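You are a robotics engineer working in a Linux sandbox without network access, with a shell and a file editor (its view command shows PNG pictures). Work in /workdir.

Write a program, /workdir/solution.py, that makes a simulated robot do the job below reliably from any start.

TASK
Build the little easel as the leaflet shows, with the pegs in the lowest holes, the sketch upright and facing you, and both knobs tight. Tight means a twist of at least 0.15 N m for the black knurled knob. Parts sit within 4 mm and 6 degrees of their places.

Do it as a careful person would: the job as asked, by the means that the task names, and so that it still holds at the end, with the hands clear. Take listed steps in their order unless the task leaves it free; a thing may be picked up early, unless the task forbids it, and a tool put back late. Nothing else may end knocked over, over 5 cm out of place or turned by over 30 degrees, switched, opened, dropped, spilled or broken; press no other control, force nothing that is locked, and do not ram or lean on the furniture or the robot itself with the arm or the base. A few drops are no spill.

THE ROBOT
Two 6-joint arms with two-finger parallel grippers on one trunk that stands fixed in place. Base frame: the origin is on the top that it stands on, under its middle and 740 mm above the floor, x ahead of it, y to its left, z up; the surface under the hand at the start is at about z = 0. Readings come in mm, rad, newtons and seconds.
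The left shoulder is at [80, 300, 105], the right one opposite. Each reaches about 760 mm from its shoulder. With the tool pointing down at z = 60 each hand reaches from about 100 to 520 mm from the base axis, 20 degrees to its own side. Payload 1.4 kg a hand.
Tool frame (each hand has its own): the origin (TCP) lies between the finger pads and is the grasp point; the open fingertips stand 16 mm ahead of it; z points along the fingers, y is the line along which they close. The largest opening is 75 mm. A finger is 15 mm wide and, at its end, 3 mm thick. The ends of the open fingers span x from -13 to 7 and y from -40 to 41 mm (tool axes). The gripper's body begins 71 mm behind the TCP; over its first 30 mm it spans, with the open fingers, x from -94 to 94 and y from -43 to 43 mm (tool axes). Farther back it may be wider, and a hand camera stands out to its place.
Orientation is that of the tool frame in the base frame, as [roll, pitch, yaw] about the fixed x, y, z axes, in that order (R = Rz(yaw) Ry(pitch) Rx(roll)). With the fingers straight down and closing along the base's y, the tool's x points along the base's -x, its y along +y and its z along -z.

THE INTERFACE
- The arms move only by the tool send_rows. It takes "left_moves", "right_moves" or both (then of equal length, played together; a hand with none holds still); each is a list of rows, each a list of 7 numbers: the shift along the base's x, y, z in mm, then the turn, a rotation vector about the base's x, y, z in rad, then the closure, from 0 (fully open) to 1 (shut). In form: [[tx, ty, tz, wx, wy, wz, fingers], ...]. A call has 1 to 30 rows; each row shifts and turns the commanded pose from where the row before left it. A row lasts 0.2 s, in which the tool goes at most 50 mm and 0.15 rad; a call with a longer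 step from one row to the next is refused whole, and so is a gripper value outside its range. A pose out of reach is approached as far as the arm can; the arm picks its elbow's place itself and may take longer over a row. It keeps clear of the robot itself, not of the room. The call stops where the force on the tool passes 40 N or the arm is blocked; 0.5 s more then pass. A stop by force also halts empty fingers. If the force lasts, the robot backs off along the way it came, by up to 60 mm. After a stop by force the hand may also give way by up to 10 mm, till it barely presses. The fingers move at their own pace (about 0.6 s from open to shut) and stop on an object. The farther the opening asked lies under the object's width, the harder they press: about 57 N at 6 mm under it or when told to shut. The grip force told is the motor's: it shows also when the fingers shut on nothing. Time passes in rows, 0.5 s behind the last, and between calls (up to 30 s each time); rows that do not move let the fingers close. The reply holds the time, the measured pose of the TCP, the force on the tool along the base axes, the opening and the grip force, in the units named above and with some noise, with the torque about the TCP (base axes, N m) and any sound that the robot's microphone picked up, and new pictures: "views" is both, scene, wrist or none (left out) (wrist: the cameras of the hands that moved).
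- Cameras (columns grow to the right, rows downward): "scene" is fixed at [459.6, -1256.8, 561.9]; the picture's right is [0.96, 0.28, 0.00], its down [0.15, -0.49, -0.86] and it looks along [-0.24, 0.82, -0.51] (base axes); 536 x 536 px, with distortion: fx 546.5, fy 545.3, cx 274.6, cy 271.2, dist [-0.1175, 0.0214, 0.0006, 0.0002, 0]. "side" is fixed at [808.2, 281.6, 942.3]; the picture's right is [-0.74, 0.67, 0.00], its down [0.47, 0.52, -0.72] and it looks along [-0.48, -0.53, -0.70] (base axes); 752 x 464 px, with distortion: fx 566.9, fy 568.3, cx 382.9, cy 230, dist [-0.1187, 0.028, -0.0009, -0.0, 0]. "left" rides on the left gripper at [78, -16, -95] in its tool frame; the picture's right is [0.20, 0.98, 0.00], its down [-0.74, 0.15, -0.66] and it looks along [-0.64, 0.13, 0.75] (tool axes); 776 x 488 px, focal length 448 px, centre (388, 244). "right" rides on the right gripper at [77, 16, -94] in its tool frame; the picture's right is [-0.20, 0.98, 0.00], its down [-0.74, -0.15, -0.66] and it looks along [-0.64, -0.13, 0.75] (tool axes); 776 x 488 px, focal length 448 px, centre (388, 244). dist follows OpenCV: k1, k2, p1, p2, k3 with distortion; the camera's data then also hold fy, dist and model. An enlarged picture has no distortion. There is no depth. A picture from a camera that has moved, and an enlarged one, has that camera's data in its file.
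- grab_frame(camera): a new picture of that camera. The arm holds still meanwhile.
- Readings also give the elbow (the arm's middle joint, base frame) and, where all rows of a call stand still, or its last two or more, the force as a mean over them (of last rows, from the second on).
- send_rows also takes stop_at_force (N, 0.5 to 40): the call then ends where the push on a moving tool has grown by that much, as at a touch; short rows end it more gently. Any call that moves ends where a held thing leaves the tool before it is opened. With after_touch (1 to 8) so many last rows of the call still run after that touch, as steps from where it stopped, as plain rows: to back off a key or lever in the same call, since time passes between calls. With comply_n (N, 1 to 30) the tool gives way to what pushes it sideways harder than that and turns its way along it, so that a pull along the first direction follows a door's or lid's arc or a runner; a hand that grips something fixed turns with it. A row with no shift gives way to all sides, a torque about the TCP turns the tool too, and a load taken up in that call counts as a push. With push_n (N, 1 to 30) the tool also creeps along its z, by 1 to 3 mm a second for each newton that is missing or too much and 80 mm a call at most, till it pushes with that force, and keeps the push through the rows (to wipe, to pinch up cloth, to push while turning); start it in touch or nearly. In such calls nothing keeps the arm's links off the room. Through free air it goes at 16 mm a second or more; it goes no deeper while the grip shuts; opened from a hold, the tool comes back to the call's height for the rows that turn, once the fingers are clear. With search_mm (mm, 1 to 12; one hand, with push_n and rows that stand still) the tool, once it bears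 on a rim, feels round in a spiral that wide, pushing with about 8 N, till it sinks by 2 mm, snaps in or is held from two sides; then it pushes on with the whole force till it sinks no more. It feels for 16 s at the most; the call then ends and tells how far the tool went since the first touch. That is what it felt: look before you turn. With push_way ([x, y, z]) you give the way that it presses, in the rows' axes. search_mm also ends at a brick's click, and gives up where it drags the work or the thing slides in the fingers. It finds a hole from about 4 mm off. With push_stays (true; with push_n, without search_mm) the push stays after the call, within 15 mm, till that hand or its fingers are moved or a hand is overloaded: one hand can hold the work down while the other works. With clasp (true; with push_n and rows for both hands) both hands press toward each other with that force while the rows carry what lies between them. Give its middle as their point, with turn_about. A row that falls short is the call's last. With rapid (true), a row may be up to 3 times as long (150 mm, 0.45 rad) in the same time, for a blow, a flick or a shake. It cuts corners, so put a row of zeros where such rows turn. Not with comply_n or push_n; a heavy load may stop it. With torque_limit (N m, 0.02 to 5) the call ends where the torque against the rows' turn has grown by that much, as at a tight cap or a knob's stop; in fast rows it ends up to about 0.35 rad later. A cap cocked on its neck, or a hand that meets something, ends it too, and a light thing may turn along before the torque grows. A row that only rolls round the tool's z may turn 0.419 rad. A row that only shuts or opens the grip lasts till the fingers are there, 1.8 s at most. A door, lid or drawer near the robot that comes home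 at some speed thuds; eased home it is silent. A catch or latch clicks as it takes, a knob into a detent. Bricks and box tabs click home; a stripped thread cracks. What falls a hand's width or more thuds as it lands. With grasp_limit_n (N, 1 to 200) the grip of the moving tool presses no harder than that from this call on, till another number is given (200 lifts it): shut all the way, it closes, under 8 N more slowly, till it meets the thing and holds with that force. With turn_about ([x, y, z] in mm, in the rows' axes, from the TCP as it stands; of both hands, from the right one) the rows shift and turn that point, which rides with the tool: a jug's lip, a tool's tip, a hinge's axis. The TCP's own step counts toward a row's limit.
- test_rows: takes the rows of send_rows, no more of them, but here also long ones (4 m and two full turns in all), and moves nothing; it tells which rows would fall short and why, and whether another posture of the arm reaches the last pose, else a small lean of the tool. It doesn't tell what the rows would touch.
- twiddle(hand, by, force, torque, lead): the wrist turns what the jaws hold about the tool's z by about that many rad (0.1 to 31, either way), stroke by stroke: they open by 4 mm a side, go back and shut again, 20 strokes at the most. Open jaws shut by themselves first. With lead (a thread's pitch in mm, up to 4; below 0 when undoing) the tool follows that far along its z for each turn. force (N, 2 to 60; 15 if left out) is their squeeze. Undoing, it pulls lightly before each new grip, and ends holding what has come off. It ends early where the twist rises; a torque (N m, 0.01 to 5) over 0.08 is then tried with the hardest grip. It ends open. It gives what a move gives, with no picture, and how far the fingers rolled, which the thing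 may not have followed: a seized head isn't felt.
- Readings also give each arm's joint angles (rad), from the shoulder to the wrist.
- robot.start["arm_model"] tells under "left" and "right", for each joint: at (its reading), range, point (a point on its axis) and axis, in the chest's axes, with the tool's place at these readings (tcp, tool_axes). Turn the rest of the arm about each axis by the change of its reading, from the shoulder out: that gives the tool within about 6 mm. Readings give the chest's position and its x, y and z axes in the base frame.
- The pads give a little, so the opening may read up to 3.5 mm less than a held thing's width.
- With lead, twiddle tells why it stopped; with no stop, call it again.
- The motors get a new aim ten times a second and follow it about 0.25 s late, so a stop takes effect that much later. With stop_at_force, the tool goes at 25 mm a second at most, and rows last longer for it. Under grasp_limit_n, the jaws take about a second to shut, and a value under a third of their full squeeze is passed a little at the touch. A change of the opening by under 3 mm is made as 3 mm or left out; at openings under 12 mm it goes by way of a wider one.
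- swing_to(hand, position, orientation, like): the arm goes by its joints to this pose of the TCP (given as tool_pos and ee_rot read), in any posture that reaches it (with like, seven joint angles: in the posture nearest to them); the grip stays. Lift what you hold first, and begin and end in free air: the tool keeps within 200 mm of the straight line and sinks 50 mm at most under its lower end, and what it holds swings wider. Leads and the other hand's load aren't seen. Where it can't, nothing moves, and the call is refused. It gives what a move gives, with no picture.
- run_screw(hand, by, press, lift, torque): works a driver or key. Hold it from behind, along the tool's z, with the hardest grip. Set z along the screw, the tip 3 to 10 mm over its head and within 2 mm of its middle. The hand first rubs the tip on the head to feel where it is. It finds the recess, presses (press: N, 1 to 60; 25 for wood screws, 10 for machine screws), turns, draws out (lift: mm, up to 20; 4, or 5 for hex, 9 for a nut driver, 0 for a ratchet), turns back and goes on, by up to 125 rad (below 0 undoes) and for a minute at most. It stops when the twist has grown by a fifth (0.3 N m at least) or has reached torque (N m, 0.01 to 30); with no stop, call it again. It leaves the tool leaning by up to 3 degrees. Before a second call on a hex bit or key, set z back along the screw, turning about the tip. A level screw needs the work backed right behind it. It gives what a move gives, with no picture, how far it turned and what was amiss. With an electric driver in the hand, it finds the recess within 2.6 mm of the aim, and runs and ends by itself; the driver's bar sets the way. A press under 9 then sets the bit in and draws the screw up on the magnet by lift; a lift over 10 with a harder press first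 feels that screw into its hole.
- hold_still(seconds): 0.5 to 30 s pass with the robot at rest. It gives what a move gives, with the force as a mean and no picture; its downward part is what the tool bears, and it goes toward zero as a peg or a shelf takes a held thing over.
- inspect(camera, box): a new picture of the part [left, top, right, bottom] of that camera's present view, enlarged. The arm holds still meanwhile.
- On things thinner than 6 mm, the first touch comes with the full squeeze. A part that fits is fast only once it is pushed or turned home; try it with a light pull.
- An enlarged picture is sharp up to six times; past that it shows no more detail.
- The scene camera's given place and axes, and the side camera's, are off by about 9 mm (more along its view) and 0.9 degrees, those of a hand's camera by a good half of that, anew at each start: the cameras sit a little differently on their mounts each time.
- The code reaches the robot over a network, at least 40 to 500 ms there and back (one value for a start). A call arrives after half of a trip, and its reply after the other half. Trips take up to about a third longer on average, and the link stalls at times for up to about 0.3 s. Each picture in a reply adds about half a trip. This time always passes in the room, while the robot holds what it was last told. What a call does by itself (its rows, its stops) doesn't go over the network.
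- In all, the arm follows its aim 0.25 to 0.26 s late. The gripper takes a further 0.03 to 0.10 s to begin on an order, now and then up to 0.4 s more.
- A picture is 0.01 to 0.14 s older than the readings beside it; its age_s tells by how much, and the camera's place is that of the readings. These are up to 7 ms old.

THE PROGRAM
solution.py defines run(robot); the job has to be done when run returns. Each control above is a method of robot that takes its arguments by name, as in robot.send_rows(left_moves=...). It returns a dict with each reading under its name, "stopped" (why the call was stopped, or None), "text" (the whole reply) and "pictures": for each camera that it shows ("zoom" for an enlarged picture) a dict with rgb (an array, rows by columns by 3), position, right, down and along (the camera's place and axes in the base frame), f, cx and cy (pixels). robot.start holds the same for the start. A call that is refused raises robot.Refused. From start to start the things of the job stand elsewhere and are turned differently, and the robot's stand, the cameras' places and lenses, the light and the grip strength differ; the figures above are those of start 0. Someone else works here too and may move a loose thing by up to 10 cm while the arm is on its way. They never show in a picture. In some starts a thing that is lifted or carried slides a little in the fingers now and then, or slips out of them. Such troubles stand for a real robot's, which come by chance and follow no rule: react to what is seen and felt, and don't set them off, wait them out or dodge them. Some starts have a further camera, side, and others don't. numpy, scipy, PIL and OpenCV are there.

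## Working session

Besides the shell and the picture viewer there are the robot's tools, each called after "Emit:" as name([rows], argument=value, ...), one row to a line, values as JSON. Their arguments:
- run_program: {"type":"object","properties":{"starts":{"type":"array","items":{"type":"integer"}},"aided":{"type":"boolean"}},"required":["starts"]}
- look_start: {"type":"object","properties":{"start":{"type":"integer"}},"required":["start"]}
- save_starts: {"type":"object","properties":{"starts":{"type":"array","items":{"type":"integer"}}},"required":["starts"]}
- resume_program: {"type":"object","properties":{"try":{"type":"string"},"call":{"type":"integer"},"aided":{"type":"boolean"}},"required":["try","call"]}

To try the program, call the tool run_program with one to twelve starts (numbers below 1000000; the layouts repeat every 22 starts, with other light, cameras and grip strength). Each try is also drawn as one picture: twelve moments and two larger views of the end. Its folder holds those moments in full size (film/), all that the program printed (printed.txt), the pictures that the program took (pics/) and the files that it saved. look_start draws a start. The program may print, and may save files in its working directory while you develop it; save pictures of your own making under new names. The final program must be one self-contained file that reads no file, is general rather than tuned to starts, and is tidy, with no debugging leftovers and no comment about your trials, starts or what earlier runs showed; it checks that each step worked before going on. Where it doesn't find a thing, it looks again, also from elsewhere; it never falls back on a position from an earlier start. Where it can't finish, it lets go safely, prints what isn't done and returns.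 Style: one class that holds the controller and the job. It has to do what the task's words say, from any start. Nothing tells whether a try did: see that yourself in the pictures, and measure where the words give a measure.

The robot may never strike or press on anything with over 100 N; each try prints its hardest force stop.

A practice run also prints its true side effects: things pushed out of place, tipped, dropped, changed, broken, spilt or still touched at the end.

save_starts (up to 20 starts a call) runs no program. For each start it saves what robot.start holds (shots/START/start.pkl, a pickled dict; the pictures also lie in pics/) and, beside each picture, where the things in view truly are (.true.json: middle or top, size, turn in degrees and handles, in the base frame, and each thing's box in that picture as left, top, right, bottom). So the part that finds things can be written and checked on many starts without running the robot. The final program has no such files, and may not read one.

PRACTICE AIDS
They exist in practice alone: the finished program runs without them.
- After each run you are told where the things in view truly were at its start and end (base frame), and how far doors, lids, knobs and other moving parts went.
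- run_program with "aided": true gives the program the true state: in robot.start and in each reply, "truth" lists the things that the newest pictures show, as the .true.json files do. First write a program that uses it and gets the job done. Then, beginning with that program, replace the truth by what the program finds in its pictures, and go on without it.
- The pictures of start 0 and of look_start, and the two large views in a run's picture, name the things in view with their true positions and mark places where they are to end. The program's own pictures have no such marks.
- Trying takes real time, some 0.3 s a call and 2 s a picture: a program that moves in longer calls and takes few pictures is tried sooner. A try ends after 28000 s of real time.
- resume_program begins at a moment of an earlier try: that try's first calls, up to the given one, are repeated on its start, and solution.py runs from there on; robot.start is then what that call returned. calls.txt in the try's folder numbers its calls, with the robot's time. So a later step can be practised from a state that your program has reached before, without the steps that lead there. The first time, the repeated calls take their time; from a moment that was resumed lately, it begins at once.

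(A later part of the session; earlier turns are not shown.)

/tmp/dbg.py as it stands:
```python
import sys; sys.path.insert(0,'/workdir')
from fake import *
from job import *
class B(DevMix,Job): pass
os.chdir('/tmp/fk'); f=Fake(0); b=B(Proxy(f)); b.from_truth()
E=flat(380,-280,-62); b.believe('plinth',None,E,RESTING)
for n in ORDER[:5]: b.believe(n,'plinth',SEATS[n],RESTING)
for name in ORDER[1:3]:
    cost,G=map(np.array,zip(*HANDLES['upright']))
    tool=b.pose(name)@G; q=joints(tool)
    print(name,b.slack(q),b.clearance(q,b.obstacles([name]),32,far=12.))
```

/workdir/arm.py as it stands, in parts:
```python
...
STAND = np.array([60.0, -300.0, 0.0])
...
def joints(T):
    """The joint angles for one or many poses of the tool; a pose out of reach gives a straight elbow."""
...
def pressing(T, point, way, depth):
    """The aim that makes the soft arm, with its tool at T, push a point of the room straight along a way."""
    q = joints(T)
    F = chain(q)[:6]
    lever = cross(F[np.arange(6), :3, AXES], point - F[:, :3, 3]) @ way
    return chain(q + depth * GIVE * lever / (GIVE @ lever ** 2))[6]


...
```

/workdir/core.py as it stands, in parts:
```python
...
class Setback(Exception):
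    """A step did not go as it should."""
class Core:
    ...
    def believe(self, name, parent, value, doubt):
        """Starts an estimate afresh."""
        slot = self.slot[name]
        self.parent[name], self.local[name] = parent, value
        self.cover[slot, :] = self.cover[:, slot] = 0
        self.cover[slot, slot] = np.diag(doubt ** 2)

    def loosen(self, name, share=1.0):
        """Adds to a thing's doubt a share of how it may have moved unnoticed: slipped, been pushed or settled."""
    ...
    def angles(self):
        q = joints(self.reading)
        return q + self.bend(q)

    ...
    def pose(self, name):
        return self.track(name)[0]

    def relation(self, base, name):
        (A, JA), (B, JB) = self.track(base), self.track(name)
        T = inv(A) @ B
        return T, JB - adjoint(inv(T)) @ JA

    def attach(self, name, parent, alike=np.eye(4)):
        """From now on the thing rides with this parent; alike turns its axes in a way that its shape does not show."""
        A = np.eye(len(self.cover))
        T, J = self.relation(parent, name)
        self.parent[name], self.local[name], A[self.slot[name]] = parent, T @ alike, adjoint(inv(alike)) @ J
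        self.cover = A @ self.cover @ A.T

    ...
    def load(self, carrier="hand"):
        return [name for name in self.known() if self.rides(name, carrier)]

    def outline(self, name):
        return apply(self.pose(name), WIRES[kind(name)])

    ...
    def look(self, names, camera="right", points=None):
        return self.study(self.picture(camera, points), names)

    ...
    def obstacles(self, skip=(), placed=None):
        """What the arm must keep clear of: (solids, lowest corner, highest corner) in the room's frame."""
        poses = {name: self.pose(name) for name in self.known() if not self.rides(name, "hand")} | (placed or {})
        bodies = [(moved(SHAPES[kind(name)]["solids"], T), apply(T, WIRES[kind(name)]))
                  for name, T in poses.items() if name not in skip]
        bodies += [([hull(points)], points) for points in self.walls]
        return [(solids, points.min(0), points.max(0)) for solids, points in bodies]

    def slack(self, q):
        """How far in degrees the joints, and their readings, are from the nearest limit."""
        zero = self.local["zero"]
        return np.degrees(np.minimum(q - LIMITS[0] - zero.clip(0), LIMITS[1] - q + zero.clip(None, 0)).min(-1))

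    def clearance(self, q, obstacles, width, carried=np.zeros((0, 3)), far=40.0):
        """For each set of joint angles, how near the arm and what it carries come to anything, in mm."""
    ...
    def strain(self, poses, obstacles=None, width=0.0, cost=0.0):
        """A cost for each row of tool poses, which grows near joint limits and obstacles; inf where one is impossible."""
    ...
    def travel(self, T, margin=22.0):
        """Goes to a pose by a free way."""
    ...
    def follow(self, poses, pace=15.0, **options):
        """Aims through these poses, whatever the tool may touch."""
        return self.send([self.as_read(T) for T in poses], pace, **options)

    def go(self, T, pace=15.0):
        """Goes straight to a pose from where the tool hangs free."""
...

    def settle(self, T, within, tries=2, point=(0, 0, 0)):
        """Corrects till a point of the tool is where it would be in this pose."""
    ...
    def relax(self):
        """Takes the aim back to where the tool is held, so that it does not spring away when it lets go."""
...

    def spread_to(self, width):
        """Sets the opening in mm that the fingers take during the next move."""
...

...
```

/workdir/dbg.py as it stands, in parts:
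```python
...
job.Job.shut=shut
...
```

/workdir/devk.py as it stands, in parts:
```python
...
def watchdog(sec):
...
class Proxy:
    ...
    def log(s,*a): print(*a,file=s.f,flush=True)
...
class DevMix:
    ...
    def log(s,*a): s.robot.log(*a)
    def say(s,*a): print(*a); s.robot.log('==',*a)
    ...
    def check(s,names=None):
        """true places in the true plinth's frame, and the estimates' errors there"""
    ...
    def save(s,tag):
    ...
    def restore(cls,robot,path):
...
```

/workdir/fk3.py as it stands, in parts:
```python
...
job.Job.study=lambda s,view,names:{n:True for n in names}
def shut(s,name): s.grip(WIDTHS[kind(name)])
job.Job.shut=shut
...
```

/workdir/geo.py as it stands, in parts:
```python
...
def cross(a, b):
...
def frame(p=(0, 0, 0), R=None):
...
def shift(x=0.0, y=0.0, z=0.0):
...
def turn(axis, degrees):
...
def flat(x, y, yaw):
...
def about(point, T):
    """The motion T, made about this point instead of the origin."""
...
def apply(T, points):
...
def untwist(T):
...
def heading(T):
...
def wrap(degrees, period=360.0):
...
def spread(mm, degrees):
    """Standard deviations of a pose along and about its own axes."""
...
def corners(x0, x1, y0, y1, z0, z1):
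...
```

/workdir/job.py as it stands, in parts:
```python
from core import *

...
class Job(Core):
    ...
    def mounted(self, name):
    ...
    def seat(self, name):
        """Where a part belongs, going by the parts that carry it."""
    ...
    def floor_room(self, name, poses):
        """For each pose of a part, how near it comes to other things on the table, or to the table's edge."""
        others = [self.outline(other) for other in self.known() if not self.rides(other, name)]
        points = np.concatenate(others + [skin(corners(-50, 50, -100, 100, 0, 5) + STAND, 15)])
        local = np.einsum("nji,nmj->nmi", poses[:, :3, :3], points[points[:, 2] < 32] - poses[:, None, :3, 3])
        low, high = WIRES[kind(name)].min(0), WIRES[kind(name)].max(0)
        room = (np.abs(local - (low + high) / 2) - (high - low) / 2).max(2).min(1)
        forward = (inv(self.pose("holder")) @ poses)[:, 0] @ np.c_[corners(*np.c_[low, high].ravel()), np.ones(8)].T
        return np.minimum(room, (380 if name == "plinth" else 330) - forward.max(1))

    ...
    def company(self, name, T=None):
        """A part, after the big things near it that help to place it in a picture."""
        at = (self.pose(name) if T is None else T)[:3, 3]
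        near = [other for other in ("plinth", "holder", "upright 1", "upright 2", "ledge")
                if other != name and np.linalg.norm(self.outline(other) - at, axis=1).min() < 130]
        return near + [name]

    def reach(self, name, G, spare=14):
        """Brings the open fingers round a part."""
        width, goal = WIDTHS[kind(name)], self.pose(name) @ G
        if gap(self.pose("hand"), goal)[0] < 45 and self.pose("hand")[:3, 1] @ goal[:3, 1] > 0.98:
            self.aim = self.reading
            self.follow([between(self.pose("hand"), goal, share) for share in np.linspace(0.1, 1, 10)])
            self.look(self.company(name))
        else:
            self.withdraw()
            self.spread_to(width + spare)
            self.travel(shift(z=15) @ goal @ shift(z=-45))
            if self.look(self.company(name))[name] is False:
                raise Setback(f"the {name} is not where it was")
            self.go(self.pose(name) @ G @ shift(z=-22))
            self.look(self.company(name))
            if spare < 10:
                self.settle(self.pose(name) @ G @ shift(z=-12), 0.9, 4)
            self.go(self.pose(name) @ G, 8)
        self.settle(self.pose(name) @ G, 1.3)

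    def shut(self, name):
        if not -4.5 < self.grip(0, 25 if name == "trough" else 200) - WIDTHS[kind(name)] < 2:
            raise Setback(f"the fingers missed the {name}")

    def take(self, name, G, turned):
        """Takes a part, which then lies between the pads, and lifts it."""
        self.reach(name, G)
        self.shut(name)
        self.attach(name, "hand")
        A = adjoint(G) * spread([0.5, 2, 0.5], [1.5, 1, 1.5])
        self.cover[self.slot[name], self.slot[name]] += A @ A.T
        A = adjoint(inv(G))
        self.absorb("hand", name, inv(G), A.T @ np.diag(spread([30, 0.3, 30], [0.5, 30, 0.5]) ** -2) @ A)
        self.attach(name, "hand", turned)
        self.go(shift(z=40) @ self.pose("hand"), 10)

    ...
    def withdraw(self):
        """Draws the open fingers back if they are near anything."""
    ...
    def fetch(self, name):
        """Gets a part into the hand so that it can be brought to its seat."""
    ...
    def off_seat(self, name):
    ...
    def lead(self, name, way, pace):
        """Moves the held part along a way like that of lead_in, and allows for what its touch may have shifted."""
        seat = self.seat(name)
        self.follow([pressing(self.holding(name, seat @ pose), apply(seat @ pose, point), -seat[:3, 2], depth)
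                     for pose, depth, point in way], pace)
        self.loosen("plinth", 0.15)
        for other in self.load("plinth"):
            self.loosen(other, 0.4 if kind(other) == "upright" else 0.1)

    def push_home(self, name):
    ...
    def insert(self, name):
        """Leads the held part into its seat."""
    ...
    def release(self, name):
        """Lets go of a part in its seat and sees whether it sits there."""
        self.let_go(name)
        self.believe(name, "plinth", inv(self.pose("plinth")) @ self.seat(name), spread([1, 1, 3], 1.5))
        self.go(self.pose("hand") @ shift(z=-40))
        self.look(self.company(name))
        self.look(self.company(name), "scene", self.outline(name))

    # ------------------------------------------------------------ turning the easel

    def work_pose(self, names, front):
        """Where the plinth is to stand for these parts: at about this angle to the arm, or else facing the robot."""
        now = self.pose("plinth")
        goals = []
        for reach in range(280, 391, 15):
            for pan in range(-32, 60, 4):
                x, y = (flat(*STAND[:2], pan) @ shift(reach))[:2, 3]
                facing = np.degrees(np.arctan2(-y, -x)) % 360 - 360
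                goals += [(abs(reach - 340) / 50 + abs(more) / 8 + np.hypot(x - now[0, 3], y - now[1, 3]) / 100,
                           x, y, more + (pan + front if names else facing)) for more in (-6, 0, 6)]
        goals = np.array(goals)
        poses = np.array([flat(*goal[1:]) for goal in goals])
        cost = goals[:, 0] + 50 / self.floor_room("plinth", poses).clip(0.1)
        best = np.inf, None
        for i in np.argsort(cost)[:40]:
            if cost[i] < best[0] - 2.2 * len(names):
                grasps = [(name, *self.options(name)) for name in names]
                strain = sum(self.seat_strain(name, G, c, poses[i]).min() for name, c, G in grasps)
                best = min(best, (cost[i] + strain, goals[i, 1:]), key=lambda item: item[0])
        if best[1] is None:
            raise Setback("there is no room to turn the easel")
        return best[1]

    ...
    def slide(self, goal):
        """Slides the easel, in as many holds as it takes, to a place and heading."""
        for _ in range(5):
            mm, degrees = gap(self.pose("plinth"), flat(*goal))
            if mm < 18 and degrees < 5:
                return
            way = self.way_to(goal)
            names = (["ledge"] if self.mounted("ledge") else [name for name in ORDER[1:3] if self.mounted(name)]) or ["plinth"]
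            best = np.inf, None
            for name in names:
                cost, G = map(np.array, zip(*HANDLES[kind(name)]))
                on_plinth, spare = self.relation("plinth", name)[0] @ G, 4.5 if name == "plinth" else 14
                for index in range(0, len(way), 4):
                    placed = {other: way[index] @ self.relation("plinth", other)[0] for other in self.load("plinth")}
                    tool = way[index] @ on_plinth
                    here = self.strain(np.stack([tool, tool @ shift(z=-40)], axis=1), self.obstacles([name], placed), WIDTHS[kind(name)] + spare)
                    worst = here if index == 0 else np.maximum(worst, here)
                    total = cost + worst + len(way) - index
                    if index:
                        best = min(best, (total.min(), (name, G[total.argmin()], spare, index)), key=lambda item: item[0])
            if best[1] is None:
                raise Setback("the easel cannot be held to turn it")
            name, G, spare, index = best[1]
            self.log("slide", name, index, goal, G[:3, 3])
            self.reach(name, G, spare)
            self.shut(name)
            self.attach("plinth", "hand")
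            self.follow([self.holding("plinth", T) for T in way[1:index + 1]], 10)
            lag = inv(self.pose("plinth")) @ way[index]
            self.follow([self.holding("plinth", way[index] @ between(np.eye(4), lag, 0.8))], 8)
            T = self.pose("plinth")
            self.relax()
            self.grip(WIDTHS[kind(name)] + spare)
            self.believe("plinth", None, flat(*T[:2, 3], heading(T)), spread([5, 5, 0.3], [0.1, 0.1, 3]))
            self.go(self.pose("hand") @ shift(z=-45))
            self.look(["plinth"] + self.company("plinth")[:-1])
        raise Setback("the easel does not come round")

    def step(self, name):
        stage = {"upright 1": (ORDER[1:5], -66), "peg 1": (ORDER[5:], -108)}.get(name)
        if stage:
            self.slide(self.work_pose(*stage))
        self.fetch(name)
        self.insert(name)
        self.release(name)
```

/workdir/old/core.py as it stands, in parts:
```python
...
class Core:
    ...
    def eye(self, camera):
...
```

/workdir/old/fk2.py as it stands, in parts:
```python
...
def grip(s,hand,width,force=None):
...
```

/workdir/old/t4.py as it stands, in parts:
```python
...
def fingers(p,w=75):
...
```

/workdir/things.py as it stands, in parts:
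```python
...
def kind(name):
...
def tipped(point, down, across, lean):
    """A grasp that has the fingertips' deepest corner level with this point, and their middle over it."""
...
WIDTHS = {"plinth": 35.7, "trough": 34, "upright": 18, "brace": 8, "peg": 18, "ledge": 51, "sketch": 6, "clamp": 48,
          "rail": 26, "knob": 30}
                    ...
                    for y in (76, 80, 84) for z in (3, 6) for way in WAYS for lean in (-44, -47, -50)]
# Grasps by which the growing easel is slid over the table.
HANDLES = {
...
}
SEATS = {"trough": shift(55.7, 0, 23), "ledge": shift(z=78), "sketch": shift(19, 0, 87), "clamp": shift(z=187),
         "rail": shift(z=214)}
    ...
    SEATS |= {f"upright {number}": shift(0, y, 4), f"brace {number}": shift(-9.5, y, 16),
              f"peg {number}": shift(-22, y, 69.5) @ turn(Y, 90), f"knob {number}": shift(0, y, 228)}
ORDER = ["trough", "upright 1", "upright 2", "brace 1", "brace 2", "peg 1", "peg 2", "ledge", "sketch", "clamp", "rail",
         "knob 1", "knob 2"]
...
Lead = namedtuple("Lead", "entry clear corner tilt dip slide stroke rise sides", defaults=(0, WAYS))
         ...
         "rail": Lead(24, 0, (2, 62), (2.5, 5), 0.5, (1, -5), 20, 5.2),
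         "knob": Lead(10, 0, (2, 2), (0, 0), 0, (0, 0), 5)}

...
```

View /workdir/m.png

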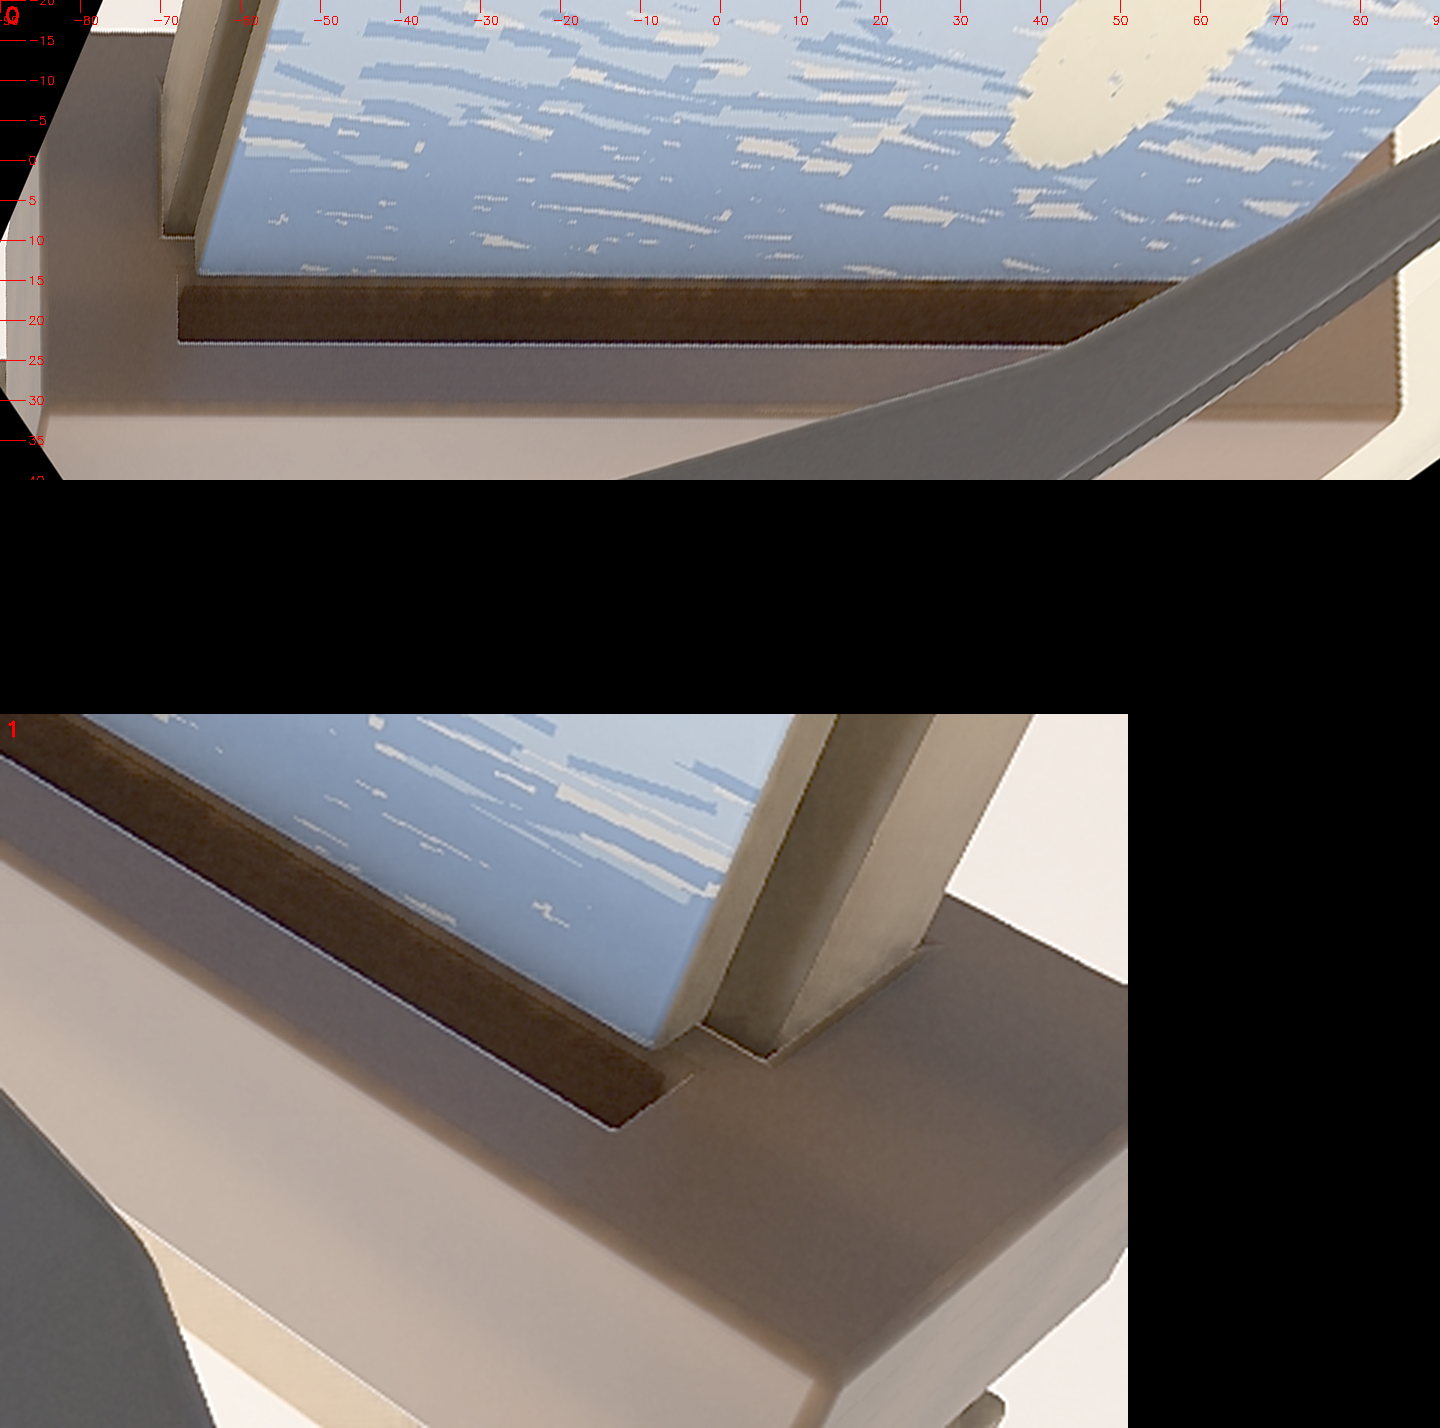

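```bash
cd /workdir
python3 - <<'E'
s=open('job.py').read()
s=s.replace('''    # ------------------------------------------------------------ turning the easel
''','''    def poke(self, name, point, way, cone=55.0):
        """The tool's pose on a part that has the shut fingertips on this point, ready to push along a way."""
        T = self.pose(name)
        R = Rotation.random(12000, random_state=self.random).as_matrix()
        R = R[R[:, :, 2] @ way > np.cos(np.radians(cone))]
        tips = R @ corners(-7, 4.5, -3.3, 3.3, 16, 16).T
        ahead = way @ tips
        weight = np.exp(ahead - ahead.max(1, keepdims=True))
        touch = (tips * weight[:, None]).sum(2) / weight.sum(1, keepdims=True)
        G = np.tile(np.eye(4), (len(R), 1, 1))
        G[:, :3] = np.concatenate([R, (point - touch - np.outer(ahead.max(1) - touch @ way, way))[:, :, None]], axis=2)
        poses = np.stack([T @ frame(6 * way) @ G, T @ frame(-10 * way) @ G @ shift(z=-25)], axis=1)
        cost = 2 * (1 - R[:, :, 2] @ way) + 0.15 * np.abs(joints(T @ G) - self.angles()).sum(1)
        rough = self.strain(poses, cost=cost)
        best = np.argsort(rough)[:150]
        cost = self.strain(poses[best], self.obstacles([name]), 0, cost[best])
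        if not np.isfinite(cost.min()):
            raise Setback(f"the fingertips cannot get at the {name}")
        return G[best[cost.argmin()]]

    def approach(self, name, G, way):
        """Brings the shut fingertips to just short of their place on a part."""
        self.withdraw()
        self.spread_to(0)
        self.travel(self.pose(name) @ frame(-10 * way) @ G @ shift(z=-25))
        self.look(self.company(name))
        self.go(self.pose(name) @ frame(-6 * way) @ G, 10)
        self.settle(self.pose(name) @ frame(-6 * way) @ G, 2, 1, 16 * Z)

    def nudge(self, name, point, way, depth):
        """Pushes a point of a part that far along a way, both given in the part's axes."""
        G = self.poke(name, point, way)
        self.approach(name, G, way)
        T = self.pose(name)
        self.follow([T @ G, pressing(T @ frame(depth * way) @ G, apply(T, point), T[:3, :3] @ way, 2)], 2.5)
        self.follow([T @ frame(-10 * way) @ G @ shift(z=-25)], 10)
        self.jolt()
        self.loosen(name)

    # ------------------------------------------------------------ turning the easel
''')
s=s.replace('''        self.loosen("plinth", 0.15)
        for other in self.load("plinth"):
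            self.loosen(other, 0.4 if kind(other) == "upright" else 0.1)
''','''        self.jolt()

    def jolt(self):
        """Allows for what a touch may have shifted on the easel."""
        self.loosen("plinth", 0.15)
        for other in self.load("plinth"):
            self.loosen(other, 0.1 if kind(other) in ("trough", "brace", "plinth") else 0.4)
''')
open('job.py','w').write(s)
E
cat > solution.py <<'E'
import sys; sys.path.insert(0,'/workdir')
from devk import *
from job import *
class B(DevMix,Job): pass
ALL=['plinth','upright 1','upright 2','ledge','sketch','clamp','rail']
def run(robot):
    watchdog(1200)
    b=B.restore(robot,'/workdir/runs/021_start0/ck_k4.pkl')
    name='knob 2'
    b.go(b.pose('hand')@shift(z=-35))
    b.believe(name,'plinth',frame(b.local[name][:3,3]),spread([1,1,2],.5))
    b.look(ALL+[name])
    G=b.poke(name,16*Z,-Z,40); b.say('G',untwist(G))
    b.approach(name,G,-Z)
    for turns,r,n,depth in((1,10,12,2.5),(1,10,8,2.5),(2,10,8,2.5),(2,10,8,4)):
        T=frame(b.pose(name)[:3,3],b.pose('plinth')[:3,:3]); g=inv(T)@b.pose(name)@G
        way=[T@shift(r,0,3)@g]+[pressing(T@turn(Z,-a)@shift(r,0,-a/360)@turn(Z,a)@g,apply(T,16*Z),-Z,depth) for a in np.r_[0,np.linspace(0,360*turns,n*turns+1),360*turns]]+[T@shift(r,0,6)@g]
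        b.aim=b.reading; b.follow(way,12); b.jolt(); b.loosen(name,.5)
        b.look(['rail',name]); b.look(ALL+[name],'scene',b.outline(name)); b.say(turns,r,n,depth,b.off_seat(name)[:3]); b.check([name])
    b.save('dial')
    b.go(shift(z=20)@b.pose('hand'))
    b.nudge('sketch',np.array([-3,0,70]),X,6)
    b.loosen('clamp',2); b.look(ALL); b.look(ALL,'scene',b.outline('sketch')); b.check(['sketch','clamp','ledge']); b.save('nudge')
    for p in('peg 1','peg 2'):
        b.nudge(p,55*Z,-Z,4); b.look(ALL+[p]); b.say(b.off_seat(p)); b.check([p,'sketch','clamp','ledge'])
    b.save('pegs')
E
timeout 300 python3 fk3.py 0 runs/021_start0/ck_k4.pkl; grep -v see /tmp/fk/log.txt | cut -c1-150 | head -60
```

```text
G [-0.91 -6.05 31.87 -2.51  0.35  0.28]
1 10 12 2.5 [-1.33  0.27  4.26]
1 10 8 2.5 [-1.33  0.27  4.26]
2 10 8 2.5 [-1.33  0.27  4.26]
2 10 8 4 [-1.33  0.27  4.26]
[-0.88  1.72  0.81  0.06  0.46 -0.01]
[ 0.68  1.42  3.47 -0.16  1.   -0.8 ]
rows 241 pics 17 cpu 2
#584 t0 r 5r [-13.7 -18.2  26.4] [-0.1  0.3  0.1] c0.47  -> [ 449.1 -264.8  281.4] F [-0.5 -0.6 -0.2] T [ 0.   -0.03  0.01] w 40.0 g 0.1 
#585 grab_frame {'camera': 'right'}
== G [-0.91 -6.05 31.87 -2.51  0.35  0.28]
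#586 t0 r 10r [-3.1 17.4 20. ] [-32.4 -16.7   3.7] c1.00  -> [ 446.  -247.4  301.4] F [-0.5 -0.6 -0.2] T [ 0.   -0.03  0.01] w 0.0 g 0.1 
#587 grab_frame {'camera': 'right'}
#588 t0 r 5r [ 14.5   2.9 -23.9] [0.1 0.  0.1] c1.00  -> [ 460.5 -244.5  277.5] F [-0.5 -0.6 -0.2] T [ 0.   -0.03  0.01] w 0.0 g 0.1 
#589 t0 r 19r [ -2.  -10.5  -0.1] [-0.  -0.  -0.1] c1.00  -> [ 458.5 -255.   277.4] F [-0.5 -0.6 -0.2] T [ 0.   -0.03  0.01] w 0.0 g 0.1 
#590 grab_frame {'camera': 'right'}
#591 inspect {'camera': 'scene', 'box': [380, 108, 470, 197]}
== 1 10 12 2.5 [-1.33  0.27  4.26]
#592 t0 r 15r [ 1.1  0.4 -0. ] [-0.   0.1  0.1] c1.00  -> [ 459.6 -254.6  277.3] F [-0.5 -0.6 -0.2] T [ 0.   -0.03  0.01] w 0.0 g 0.1 
#593 grab_frame {'camera': 'right'}
#594 inspect {'camera': 'scene', 'box': [380, 108, 470, 197]}
== 1 10 8 2.5 [-1.33  0.27  4.26]
#595 t0 r 23r [-0.  0. -0.] [ 0.  0. -0.] c1.00  -> [ 459.6 -254.6  277.3] F [-0.5 -0.6 -0.2] T [ 0.   -0.03  0.01] w 0.0 g 0.1 
#596 grab_frame {'camera': 'right'}
#597 inspect {'camera': 'scene', 'box': [380, 108, 470, 197]}
== 2 10 8 2.5 [-1.33  0.27  4.26]
#598 t0 r 24r [-0.  0. -0.] [0. 0. 0.] c1.00  -> [ 459.6 -254.6  277.3] F [-0.5 -0.6 -0.2] T [ 0.   -0.03  0.01] w 0.0 g 0.1 
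#599 grab_frame {'camera': 'right'}
#600 inspect {'camera': 'scene', 'box': [380, 108, 470, 197]}
== 2 10 8 4 [-1.33  0.27  4.26]
#601 t0 r 4r [-0.2 -0.  19.8] [-0.  0. -0.] c1.00  -> [ 459.4 -254.6  297.1] F [-0.5 -0.6 -0.2] T [ 0.   -0.03  0.01] w 0.0 g 0.1 
#602 t0 r 19r [ -76.9   52.3 -120.5] [-74.6   2.4   9. ] c1.00  -> [ 382.5 -202.3  176.6] F [-0.5 -0.6 -0.2] T [ 0.   -0.03  0.01] w 0.0 g 0.1 
#603 grab_frame {'camera': 'right'}
#604 t0 r 5r [ 14.2 -23.1  -7.8] [-0.3  0.  -0.7] c1.00  -> [ 396.7 -225.4  168.8] F [-0.5 -0.6 -0.2] T [ 0.   -0.03  0.01] w 0.0 g 0.1 
#605 t0 r 9r [ -2.9 -14.3   1.2] [-0.3  0.1 -0.4] c1.00  -> [ 393.8 -239.7  170. ] F [-0.5 -0.6 -0.2] T [ 0.   -0.03  0.01] w 0.0 g 0.1 
#606 t0 r 6r [-11.4  37.5   6.6] [ 0.6 -0.2  1.2] c1.00  -> [ 382.4 -202.2  176.6] F [-0.5 -0.6 -0.2] T [ 0.   -0.03  0.01] w 0.0 g 0.1 
#607 grab_frame {'camera': 'right'}
#608 inspect {'camera': 'scene', 'box': [338, 153, 436, 252]}
#609 t0 r 30r [   7.2 -197.    30.2] [ 79.5 -11.5 -35.4] c1.00  -> [ 389.6 -399.2  206.8] F [-0.5 -0.6 -0.2] T [ 0.   -0.03  0.01] w 0.0 g 0.1 
#610 t0 r 21r [ -68.8   83.9 -136.2] [ 89.7   5.8 -40.6] c1.00  -> [ 320.8 -315.3   70.6] F [-0.5 -0.6 -0.2] T [ 0.   -0.03  0.01] w 0.0 g 0.1 
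#611 grab_frame {'camera': 'right'}
#612 t0 r 5r [11.3 25.4 -8.8] [-0.5 -0.2 -0.6] c1.00  -> [ 332.1 -289.9   61.8] F [-0.5 -0.6 -0.2] T [ 0.   -0.03  0.01] w 0.0 g 0.1 
#613 t0 r 8r [-0.2 11.6  2. ] [ 0.4  0.4 -0.2] c1.00  -> [ 331.9 -278.4   63.8] F [-0.5 -0.6 -0.2] T [ 0.   -0.03  0.01] w 0.0 g 0.1 
#614 t0 r 6r [-12.2 -37.1   7.2] [-0.  -0.2  0.8] c1.00  -> [ 319.7 -315.4   71. ] F [-0.5 -0.6 -0.2] T [ 0.   -0.03  0.01] w 0.0 g 0.1 
#615 grab_frame {'camera': 'right'}
== [-0.88  1.72  0.81  0.06  0.46 -0.01]
#616 t0 r 7r [125.8 -10.4  -2.7] [-0.7  1.9 -2.2] c1.00  -> [ 445.5 -325.8   68.3] F [-0.5 -0.6 -0.2] T [ 0.   -0.03  0.01] w 0.0 g 0.1 
#617 grab_frame {'camera': 'right'}
#618 t0 r 5r [11.9 25.5 -7.7] [-0.1 -0.3 -0.7] c1.00  -> [ 457.4 -300.4   60.7] F [-0.5 -0.6 -0.2] T [ 0.   -0.03  0.01] w 0.0 g 0.1 
#619 t0 r 8r [ 0.1 11.8  2. ] [ 0.3  0.2 -0.1] c1.00  -> [ 457.5 -288.6   62.6] F [-0.5 -0.6 -0.2] T [ 0.   -0.03  0.01] w 0.0 g 0.1 
#620 t0 r 7r [-12.8 -37.4   6.5] [-0.3  0.2  0.7] c1.00  -> [ 444.7 -326.1   69.1] F [-0.5 -0.6 -0.2] T [ 0.   -0.03  0.01] w 0.0 g 0.1 
#621 grab_frame {'camera': 'right'}
== [ 0.68  1.42  3.47 -0.16  1.   -0.8 ]
```

```bash
cd /workdir && python3 - <<'E'
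s=open('things.py').read()
a=s.index("# Grasps by which the growing easel"); b=s.index("SEATS = {")
s=s[:a]+'''TWISTS = [tipped((0, lean / 14, 5.5), -Z, X, lean) for lean in (-36, -42, -48)]
# Grasps by which the growing easel is slid over the table: the width held, the spare opening, the grasps.
HANDLES = {
    "plinth": (35.7, 4.5, [(abs(lean + 10) / 20, tipped((-28, side * 82.2, 21), -Z, way * Y, lean))
                           for side in WAYS for way in WAYS for lean in (0, -10, -20)]),
    "upright": (18, 14, [(z / 40 + abs(lean - 25) / 25, tipped(z * Z + 8 * down, down, cross(Z, down), lean))
                         for z in (75, 85, 100) for down in (Y, -Y) for lean in (12, 20, 28, 34)]),
    "trough": (1, 13, [(abs(y) / 30 + abs(lean) / 30, tipped((side * 16.5, y, 8), -Z, way * X, lean))
                       for side in WAYS for y in (0, -25, 25) for way in WAYS for lean in (0, -10, 10, -20, 20)]),
}
'''+s[b:]
s=s.replace('f"knob {number}": shift(0, y, 228)','f"knob {number}": shift(0, y, 235)')
s=s.replace('"knob": Lead(10, 0, (2, 2), (0, 0), 0, (0, 0), 5)}','"knob": Lead(3, 0, (2, 2), (0, 0), 1, (-1.5, 1.5), 6)}')
s=s.replace('''ORDER = ["trough"''','''THREAD = 6.5  # how far a knob goes down from where it first rests on its stud, by 1 mm a turn
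ORDER = ["trough"''')
open('things.py','w').write(s)

s=open('job.py').read()
s=s.replace('''    def reach(self, name, G, spare=14):
        """Brings the open fingers round a part."""
        width, goal = WIDTHS[kind(name)], self.pose(name) @ G
''','''    def reach(self, name, G, width, spare=14):
        """Brings the open fingers round a part."""
        goal = self.pose(name) @ G
''')
s=s.replace('''    def shut(self, name):
        if not -4.5 < self.grip(0, 25 if name == "trough" else 200) - WIDTHS[kind(name)] < 2:''','''    def shut(self, name, width):
        if not -4.5 < self.grip(0, 25 if width == WIDTHS["trough"] else 200) - width < 2:''')
s=s.replace('''        self.reach(name, G)
        self.shut(name)
''','''        self.reach(name, G, WIDTHS[kind(name)])
        self.shut(name, WIDTHS[kind(name)])
''')
s=s.replace('''            names = (["ledge"] if self.mounted("ledge") else [name for name in ORDER[1:3] if self.mounted(name)]) or ["plinth"]
''','''            names = ["trough"] if self.mounted("ledge") else [name for name in ORDER[1:3] if self.mounted(name)] or ["plinth"]
''')
s=s.replace('''                cost, G = map(np.array, zip(*HANDLES[kind(name)]))
                on_plinth, spare = self.relation("plinth", name)[0] @ G, 4.5 if name == "plinth" else 14
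''','''                width, spare, grasps = HANDLES[kind(name)]
                cost, G = map(np.array, zip(*grasps))
                on_plinth = self.relation("plinth", name)[0] @ G
''')
s=s.replace("self.obstacles([name], placed), WIDTHS[kind(name)] + spare)","self.obstacles([name], placed), width + spare)")
s=s.replace("(name, G[total.argmin()], spare, index)","(name, G[total.argmin()], index)").replace("name, G, spare, index = best[1]","name, G, index = best[1]")
s=s.replace('''            self.reach(name, G, spare)
            self.shut(name)
''','''            self.reach(name, G, width, spare)
            self.shut(name, width)
''').replace("self.grip(WIDTHS[kind(name)] + spare)","self.grip(width + spare)")
s=s.replace('''    # ------------------------------------------------------------ turning the easel
''','''    # ------------------------------------------------------------ the knobs
    # The wrist cannot point straight down this high, so it swings round the knob's axis instead of rolling.

    def sweep(self, name, G):
        """The widest swing round a knob that the tool can make in a grasp: how wide, and where it starts."""
        angles = np.arange(0, 360, 4)
        tools = np.array([[self.seat(name) @ turn(Z, angle) @ shift(z=up) @ G for up in (-THREAD, 5)] for angle in angles])
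        free = np.isfinite(self.strain(tools, self.obstacles([name]), 40)) & (self.slack(joints(tools)).min(1) > 5)
        length, last = max((np.argmin(np.r_[np.roll(free[::-1], -i), False]), -i) for i in range(len(free)))
        if length < 6:
            raise Setback(f"the wrist cannot turn the {name}")
        return 4 * (length - 1), angles[last - 1]

    def swing(self, name, G, start, end, pace, **options):
        """Swings the tool round a knob's axis, from one angle to another."""
        T = self.seat(name) @ shift(z=self.off_seat(name)[2])
        angles = np.linspace(start, end, int(abs(end - start) / pace) + 2)
        return self.follow([T @ turn(Z, angle) @ G for angle in angles], 21, **options)

    def dial(self, name, turns):
        """Spins a loose knob down with a fingertip that circles on its top."""
        G = self.poke(name, 16 * Z, -Z, 40)
        self.approach(name, G, -Z)
        T = self.pose(name)
        angles = np.r_[0, np.linspace(0, 2 * np.pi * turns, 9 * turns + 1), 2 * np.pi * turns]
        way = [T @ shift(10 * np.cos(a), -10 * np.sin(a), -a / (2 * np.pi)) @ G for a in angles]
        self.follow([shift(z=4) @ way[0]] + [pressing(tool, apply(tool, 16 * Z), -Z, 2.5) for tool in way]
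                    + [shift(z=25) @ way[-1]], 12)
        self.jolt()
        self.local[name] = self.local[name] @ shift(z=-turns / 2)
        self.loosen(name, turns / 8)
        self.look(self.company(name))

    def tighten(self, name):
        """Turns a knob in strokes till it resists."""
        (span, start), G = max(((self.sweep(name, G), G) for G in TWISTS), key=lambda item: item[0])
        self.reach(name, inv(self.pose(name)) @ self.seat(name) @ shift(z=self.off_seat(name)[2]) @ turn(Z, start) @ G, 30)
        for _ in range(8):
            self.shut(name, 30)
            reply = self.swing(name, G, start, start - span, 5, torque_limit=0.25)
            self.log("stroke", reply["stopped"], reply["right_ft_torque"], reply["text"][-300:])
            self.relax()
            self.grip(42)
            self.jolt()
            self.loosen(name, 0.1)
            self.look(self.company(name))
            self.check([name, "plinth"])
            if reply["stopped"]:
                return True
            self.swing(name, G, start - span, start, 8)
        return False

    # ------------------------------------------------------------ turning the easel
''')
s=s.replace('''for other in ("plinth", "holder", "upright 1", "upright 2", "ledge")''','''for other in ("plinth", "holder", "upright 1", "upright 2", "ledge", "sketch", "clamp", "rail")''')
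s=s.replace('''        return np.minimum(room, (380 if name == "plinth" else 330) - forward.max(1))''','''        beyond = forward.max(1) - 320
        return np.minimum(room, np.maximum(30 - beyond / 2, -beyond) if name == "plinth" else 10 - beyond)''')
open('job.py','w').write(s)
for f in('fk2.py','fk3.py','dbg.py'):
    s=open(f).read().replace("def shut(s,name): s.grip(WIDTHS[kind(name)])","def shut(s,name,w): s.grip(w)"); open(f,'w').write(s)
E
cat > solution.py <<'E'
import sys; sys.path.insert(0,'/workdir')
from devk import *
from job import *
class B(DevMix,Job): pass
ALL=['plinth','upright 1','upright 2','ledge','sketch','clamp','rail']
def run(robot):
    watchdog(1500)
    b=B.restore(robot,'/workdir/runs/020_start0/ck_rail.pkl')
    for p in('peg 1','peg 2'):
        b.nudge(p,55*Z,-Z,4); b.look(ALL+[p]); b.say(b.off_seat(p)); b.check([p,'sketch','clamp','ledge'])
    b.nudge('sketch',np.array([-3,0,70]),X,6)
    b.loosen('clamp',2); b.look(ALL); b.look(ALL,'scene',b.outline('sketch')); b.check(['sketch','clamp','ledge']); b.save('nudge')
    for name in('knob 2','knob 1'):
        b.fetch(name)
        span,start=b.sweep(name,inv(b.local[name])); b.say('sweep',span,start)
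        b.attach(name,'hand',turn(Z,-start))
        b.insert(name); b.check([name])
        b.swing(name,inv(b.local[name]),0,-span,8)
        b.release(name); b.check([name]); b.save(name.replace(' ',''))
        for turns in (1,2,3) if name=='knob 2' else (7,):
            b.dial(name,turns); b.say(turns,b.off_seat(name)); b.check([name,'rail'])
        b.say(b.tighten(name)); b.save('t'+name.replace(' ',''))
    b.slide(b.work_pose([],0)); b.say(heading(b.pose('plinth'))); b.check()
    b.go(shift(z=30)@b.pose('hand'))
E
timeout 600 python3 fk3.py 0 runs/020_start0/ck_rail.pkl; grep "slide" /tmp/fk/log.txt
```

```text
[-0.65 -0.76  1.66 -0.39 -0.12  0.29]
[ 1.13 -0.02  3.14 -0.51  0.79 -0.29]
sweep 84 40
1 [-0.  -0.  -0.5  0.  -0.  -0. ]
2 [-0.  -0.  -1.5  0.  -0.  -0. ]
3 [ 0. -0. -3.  0. -0. -0.]
False
sweep 92 64
7 [-0.   0.  -3.5 -0.   0.  -0. ]
FalseTraceback (most recent call last):
  File "/workdir/fk3.py", line 12, in <module>
    t=time.time(); solution.run(f); print('rows',f.rows,'pics',f.pics,'cpu %.0f'%(time.time()-t))
                   ~~~~~~~~~~~~^^^
  File "/workdir/solution.py", line 23, in run
    b.slide(b.work_pose([],0)); b.say(heading(b.pose('plinth'))); b.check()
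    ~~~~~~~^^^^^^^^^^^^^^^^^^^
  File "/workdir/job.py", line 428, in slide
    raise Setback("the easel cannot be held to turn it")
core.Setback: the easel cannot be held to turn it
```

```bash
cd /workdir && cat > t_turn.py <<'E'
from devk import *
from job import *
n,d=pickle.load(open('runs/020_start0/ck_rail.pkl','rb')); b=Job.__new__(Job); b.__dict__.update(d)
width,spare,grasps=HANDLES['trough']; cost,G=map(np.array,zip(*grasps))
on=SEATS['trough']@G
print(b.work_pose([],0))
for r in (300,340,380,420):
  out=[]
  for rel in range(-100,-261,-16):
    P=flat(*STAND[:2],0)@flat(r,0,rel); placed={o:P@b.relation('plinth',o)[0] for o in b.load('plinth')}
    tool=P@on; c0=b.strain(np.stack([tool,tool@shift(z=-40)],1)); c=b.strain(np.stack([tool,tool@shift(z=-40)],1),b.obstacles(['trough'],placed),width+spare)
    out.append(f'{rel}:{np.isfinite(c0).sum()}/{np.isfinite(c).sum()}')
  print(r,out)
P=flat(*STAND[:2],0)@flat(340,0,-130); placed={o:P@b.relation('plinth',o)[0] for o in b.load('plinth')}
for i in (30,35):
  q=joints(P@on[i]); print(np.degrees(q))
  for o in b.load('plinth'): print(o,b.clearance(q,b.obstacles([k for k in PARTS if k!=o],placed),14),end=' ')
E
python3 t_turn.py
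```

```text
[ 384.21 -277.33 -215.82]
300 ['-100:24/0', '-116:24/0', '-132:27/0', '-148:39/0', '-164:55/1', '-180:60/1', '-196:55/1', '-212:41/1', '-228:27/0', '-244:24/0', '-260:24/0']
340 ['-100:20/0', '-116:22/0', '-132:24/0', '-148:37/0', '-164:56/1', '-180:60/1', '-196:56/1', '-212:37/0', '-228:24/0', '-244:22/0', '-260:20/0']
380 ['-100:18/0', '-116:19/0', '-132:21/0', '-148:33/0', '-164:57/1', '-180:60/1', '-196:57/1', '-212:34/0', '-228:21/0', '-244:19/0', '-260:18/0']
420 ['-100:16/0', '-116:17/0', '-132:18/0', '-148:27/0', '-164:54/1', '-180:60/1', '-196:54/0', '-212:28/0', '-228:18/0', '-244:17/0', '-260:16/0']
[  -0.49    4.93  117.35   57.72   -0.   -140.49]
plinth [3.] sketch [-2.87] trough [-7.88] upright 1 [-4.94] upright 2 [13.86] brace 1 [23.36] brace 2 [31.] peg 1 [-0.92] peg 2 [31.] ledge [-10.9] clamp [-9.92] rail [-5.71] [-9.42 19.69 99.16 61.15 -0.   30.58]
plinth [3.] sketch [-2.99] trough [-7.88] upright 1 [2.17] upright 2 [-6.09] brace 1 [31.] brace 2 [23.94] peg 1 [31.] peg 2 [0.5] ledge [-11.59] clamp [-3.52] rail [-3.13] 
```

```bash
cd /workdir && python3 - <<'E'
s=open('things.py').read()
a=s.index('    "trough": (1, 13'); b=s.index("SEATS = {")
s=s[:a]+'''}
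# Pushes that swivel the finished easel clockwise: the point, the way, and the point about which it then turns.
SHOVES = [((83, -82, 14), -X, (6, 88, 0)), ((66, 100, 14), -Y, (-114, 0, 0)),
          ((-70, 82, 14), X, (6, -88, 0)), ((-54, -100, 14), Y, (126, 0, 0))]
'''+s[b:]
open('things.py','w').write(s)
s=open('job.py').read()
s=s.replace('''["trough"] if self.mounted("ledge") else [name''','''[name''')
s=s.replace('''    def poke(self, name, point, way, cone=55.0):
        """The tool's pose on a part that has the shut fingertips on this point, ready to push along a way."""
''','''    def poke(self, name, point, way, cone=55.0, end=None):
        """The tool's pose on a part for pushing a point of it along a way, and on to a pose, with the shut fingers."""
''')
s=s.replace('''        rough = self.strain(poses, cost=cost)
        best = np.argsort(rough)[:150]
        cost = self.strain(poses[best], self.obstacles([name]), 0, cost[best])
''','''        if end is not None:
            poses = np.stack([poses[:, 1], T @ G], axis=1)
            cost = self.strain((end @ G)[:, None], cost=cost)
        best = np.argsort(self.strain(poses, cost=cost))[:150]
        cost = self.strain(poses[best], self.obstacles([name]), 0, cost[best])
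        if end is not None:
            cost = self.strain((end @ G[best])[:, None], self.obstacles([name], self.carrying(end)), 0, cost)
''')
s=s.replace('''                    placed = {other: way[index] @ self.relation("plinth", other)[0] for other in self.load("plinth")}
''','''                    placed = self.carrying(way[index])
''')
s=s.replace('''    def work_pose(self, names, front):
        """Where the plinth is to stand for these parts: at about this angle to the arm, or else facing the robot."""
''','''    def carrying(self, T):
        """Where the easel's parts are if its plinth has this pose."""
        return {name: T @ self.relation("plinth", name)[0] for name in self.load("plinth")}

    def work_pose(self, names, front):
        """Where the plinth is to stand for these parts, with its front at about this angle to the arm."""
''')
s=s.replace('''                facing = np.degrees(np.arctan2(-y, -x)) % 360 - 360
''','').replace("more + (pan + front if names else facing))","pan + front + more)")
s=s.replace('''    def step(self, name):''','''    def askew(self, T):
        """By how many degrees, clockwise, a plinth at this pose has to turn to face the robot."""
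        return wrap(heading(T) - np.degrees(np.arctan2(-T[1, 3], -T[0, 3])) - 140) + 140

    def face_robot(self):
        """Swivels the easel by pushes on its plinth's corners till it faces the robot."""
        for _ in range(10):
            T = self.pose("plinth")
            if self.askew(T) < 10:
                return
            options = []
            for (point, way, pivot), angle in product(SHOVES, range(10, 61, 10)):
                poses = np.array([T @ about(pivot, turn(Z, -part)) for part in np.linspace(0, angle, angle // 5 + 1)])
                room = self.floor_room("plinth", poses)
                cost = (abs(self.askew(poses[-1])) + 3 * np.clip(35 - room[2:], 0, None).max()
                        + abs(np.linalg.norm(poses[-1, :3, 3] - STAND) - 340) / 4)
                if room.min() > min(room[0] - 4, 12):
                    options.append((cost, np.array(point), way, poses))
            for _, point, way, poses in sorted(options, key=lambda option: option[0]):
                try:
                    G = self.poke("plinth", point, way, 70, poses[-1])
                    break
                except Setback:
                    continue
            else:
                break
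            self.log("shove", point, len(poses), self.askew(T))
            self.approach("plinth", G, way)
            poses = self.pose("plinth") @ inv(T) @ poses
            self.follow([pose @ frame(3 * way) @ G for pose in poses] + [poses[-1] @ frame(-12 * way) @ G @ shift(z=-40)], 11)
            self.believe("plinth", None, poses[-1], spread([8, 8, 0.3], [0.1, 0.1, 4]))
            self.look(self.load("plinth"), "scene", self.outline("plinth"))
            self.look(self.load("plinth"))
            self.check(["plinth"])
        raise Setback("the easel does not come round to face the robot")

    def step(self, name):''')
s=s.replace("from core import *","from itertools import product\nfrom core import *")
open('job.py','w').write(s)
s=open('solution.py').read()
s=s.replace("b.slide(b.work_pose([],0));","b.face_robot();")
open('solution.py','w').write(s)
E
timeout 600 python3 fk3.py 0 runs/020_start0/ck_rail.pkl; grep "shove" /tmp/fk/log.txt; tail -30 /tmp/fk/log.txt | cut -c1-120
```

```text
[-0.65 -0.76  1.66 -0.39 -0.12  0.29]
[ 1.13 -0.02  3.14 -0.51  0.79 -0.29]
sweep 84 40
1 [-0.  -0.  -0.5  0.  -0.  -0. ]
2 [-0.  -0.  -1.5  0.  -0.  -0. ]
3 [ 0. -0. -3.  0. -0. -0.]
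False
sweep 92 64
7 [-0.   0.  -3.5 -0.   0.  -0. ]
False
125.29184071798214
rows 1524 pics 66 cpu 11
shove [-70  82  14] 13 115.98921282733056
shove [ -54 -100   14] 13 66.71591820739138
shove [ 83 -82  14] 5 17.135962044667252
#695 grab_frame {'camera': 'right'}
#696 t0 r 18r [  2.3 -16.1 -10.1] [ -3.7   4.2 100. ] c0.44  -> [ 342.5 -250.8  247.5] F [-0.5 -0.6 -0.2] T [ 0.   -0.03
== False
shove [-70  82  14] 13 115.98921282733056
#697 t0 r 5r [-13.1 -23.9  22.1] [-0.1  0.5  0.3] c0.44  -> [ 329.4 -274.6  269.6] F [-0.5 -0.6 -0.2] T [ 0.   -0.03  0.
#698 t0 r 30r [ 144.1  123.3 -211.6] [  0.7   0.9 -78.2] c1.00  -> [ 473.5 -151.4   58.1] F [-0.5 -0.6 -0.2] T [ 0.   -0
#699 t0 r 3r [-0.9  5.8 -7.2] [-0.7 -2.2 -1.8] c1.00  -> [ 472.5 -145.6   50.9] F [-0.5 -0.6 -0.2] T [ 0.   -0.03  0.01]
#700 grab_frame {'camera': 'right'}
#701 t0 r 5r [ 13.2 -15.6 -18.6] [-0.1  0.1 -0. ] c1.00  -> [ 485.7 -161.2   32.3] F [-0.5 -0.6 -0.2] T [ 0.   -0.03  0.
#702 t0 r 30r [  -7.4 -156.5   27.2] [  1.   -1.5 -58.1] c1.00  -> [ 478.3 -317.7   59.5] F [-0.5 -0.6 -0.2] T [ 0.   -0
#703 t0 r 2r [0. 0. 0.] [0. 0. 0.] c1.00  -> [ 478.3 -317.7   59.5] F [-0.5 -0.6 -0.2] T [ 0.   -0.03  0.01] w 0.0 g 0.1
#704 inspect {'camera': 'scene', 'box': [290, 206, 420, 335]}
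#705 grab_frame {'camera': 'right'}
shove [ -54 -100   14] 13 66.71591820739138
#706 t0 r 22r [-136.3  145.8   -8.3] [-12.6  28.6  95.9] c1.00  -> [ 342.  -171.9   51.2] F [-0.5 -0.6 -0.2] T [ 0.   -0
#707 grab_frame {'camera': 'right'}
#708 t0 r 5r [ 16.2 -12.8 -18.8] [-0.2  0.1 -0.2] c1.00  -> [ 358.3 -184.7   32.4] F [-0.5 -0.6 -0.2] T [ 0.   -0.03  0.
#709 t0 r 30r [ 108.9 -158.6   28.9] [  0.7  -1.2 -58.7] c1.00  -> [ 467.2 -343.2   61.3] F [-0.5 -0.6 -0.2] T [ 0.   -0
#710 t0 r 2r [0. 0. 0.] [0. 0. 0.] c1.00  -> [ 467.2 -343.2   61.3] F [-0.5 -0.6 -0.2] T [ 0.   -0.03  0.01] w 0.0 g 0.1
#711 inspect {'camera': 'scene', 'box': [252, 220, 418, 386]}
#712 grab_frame {'camera': 'right'}
shove [ 83 -82  14] 5 17.135962044667252
#713 t0 r 12r [-165.3   51.4  -18. ] [-14.3  11.6  40. ] c1.00  -> [ 301.9 -291.8   43.4] F [-0.5 -0.6 -0.2] T [ 0.   -0
#714 grab_frame {'camera': 'right'}
#715 t0 r 5r [ 10.8 -20.4 -14.5] [-0.2  0.1 -0.4] c1.00  -> [ 312.8 -312.3   28.9] F [-0.5 -0.6 -0.2] T [ 0.   -0.03  0.
#716 t0 r 16r [61.9 19.6 22.8] [  0.6  -0.6 -19.1] c1.00  -> [ 374.6 -292.6   51.7] F [-0.5 -0.6 -0.2] T [ 0.   -0.03  0
#717 inspect {'camera': 'scene', 'box': [264, 228, 430, 394]}
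#718 grab_frame {'camera': 'right'}
== 125.29184071798214
#719 t0 r 5r [-0. -0. 30.] [ 0. -0. -0.] c1.00  -> [ 374.6 -292.7   81.8] F [-0.5 -0.6 -0.2] T [ 0.   -0.03  0.01] w 0.0
```

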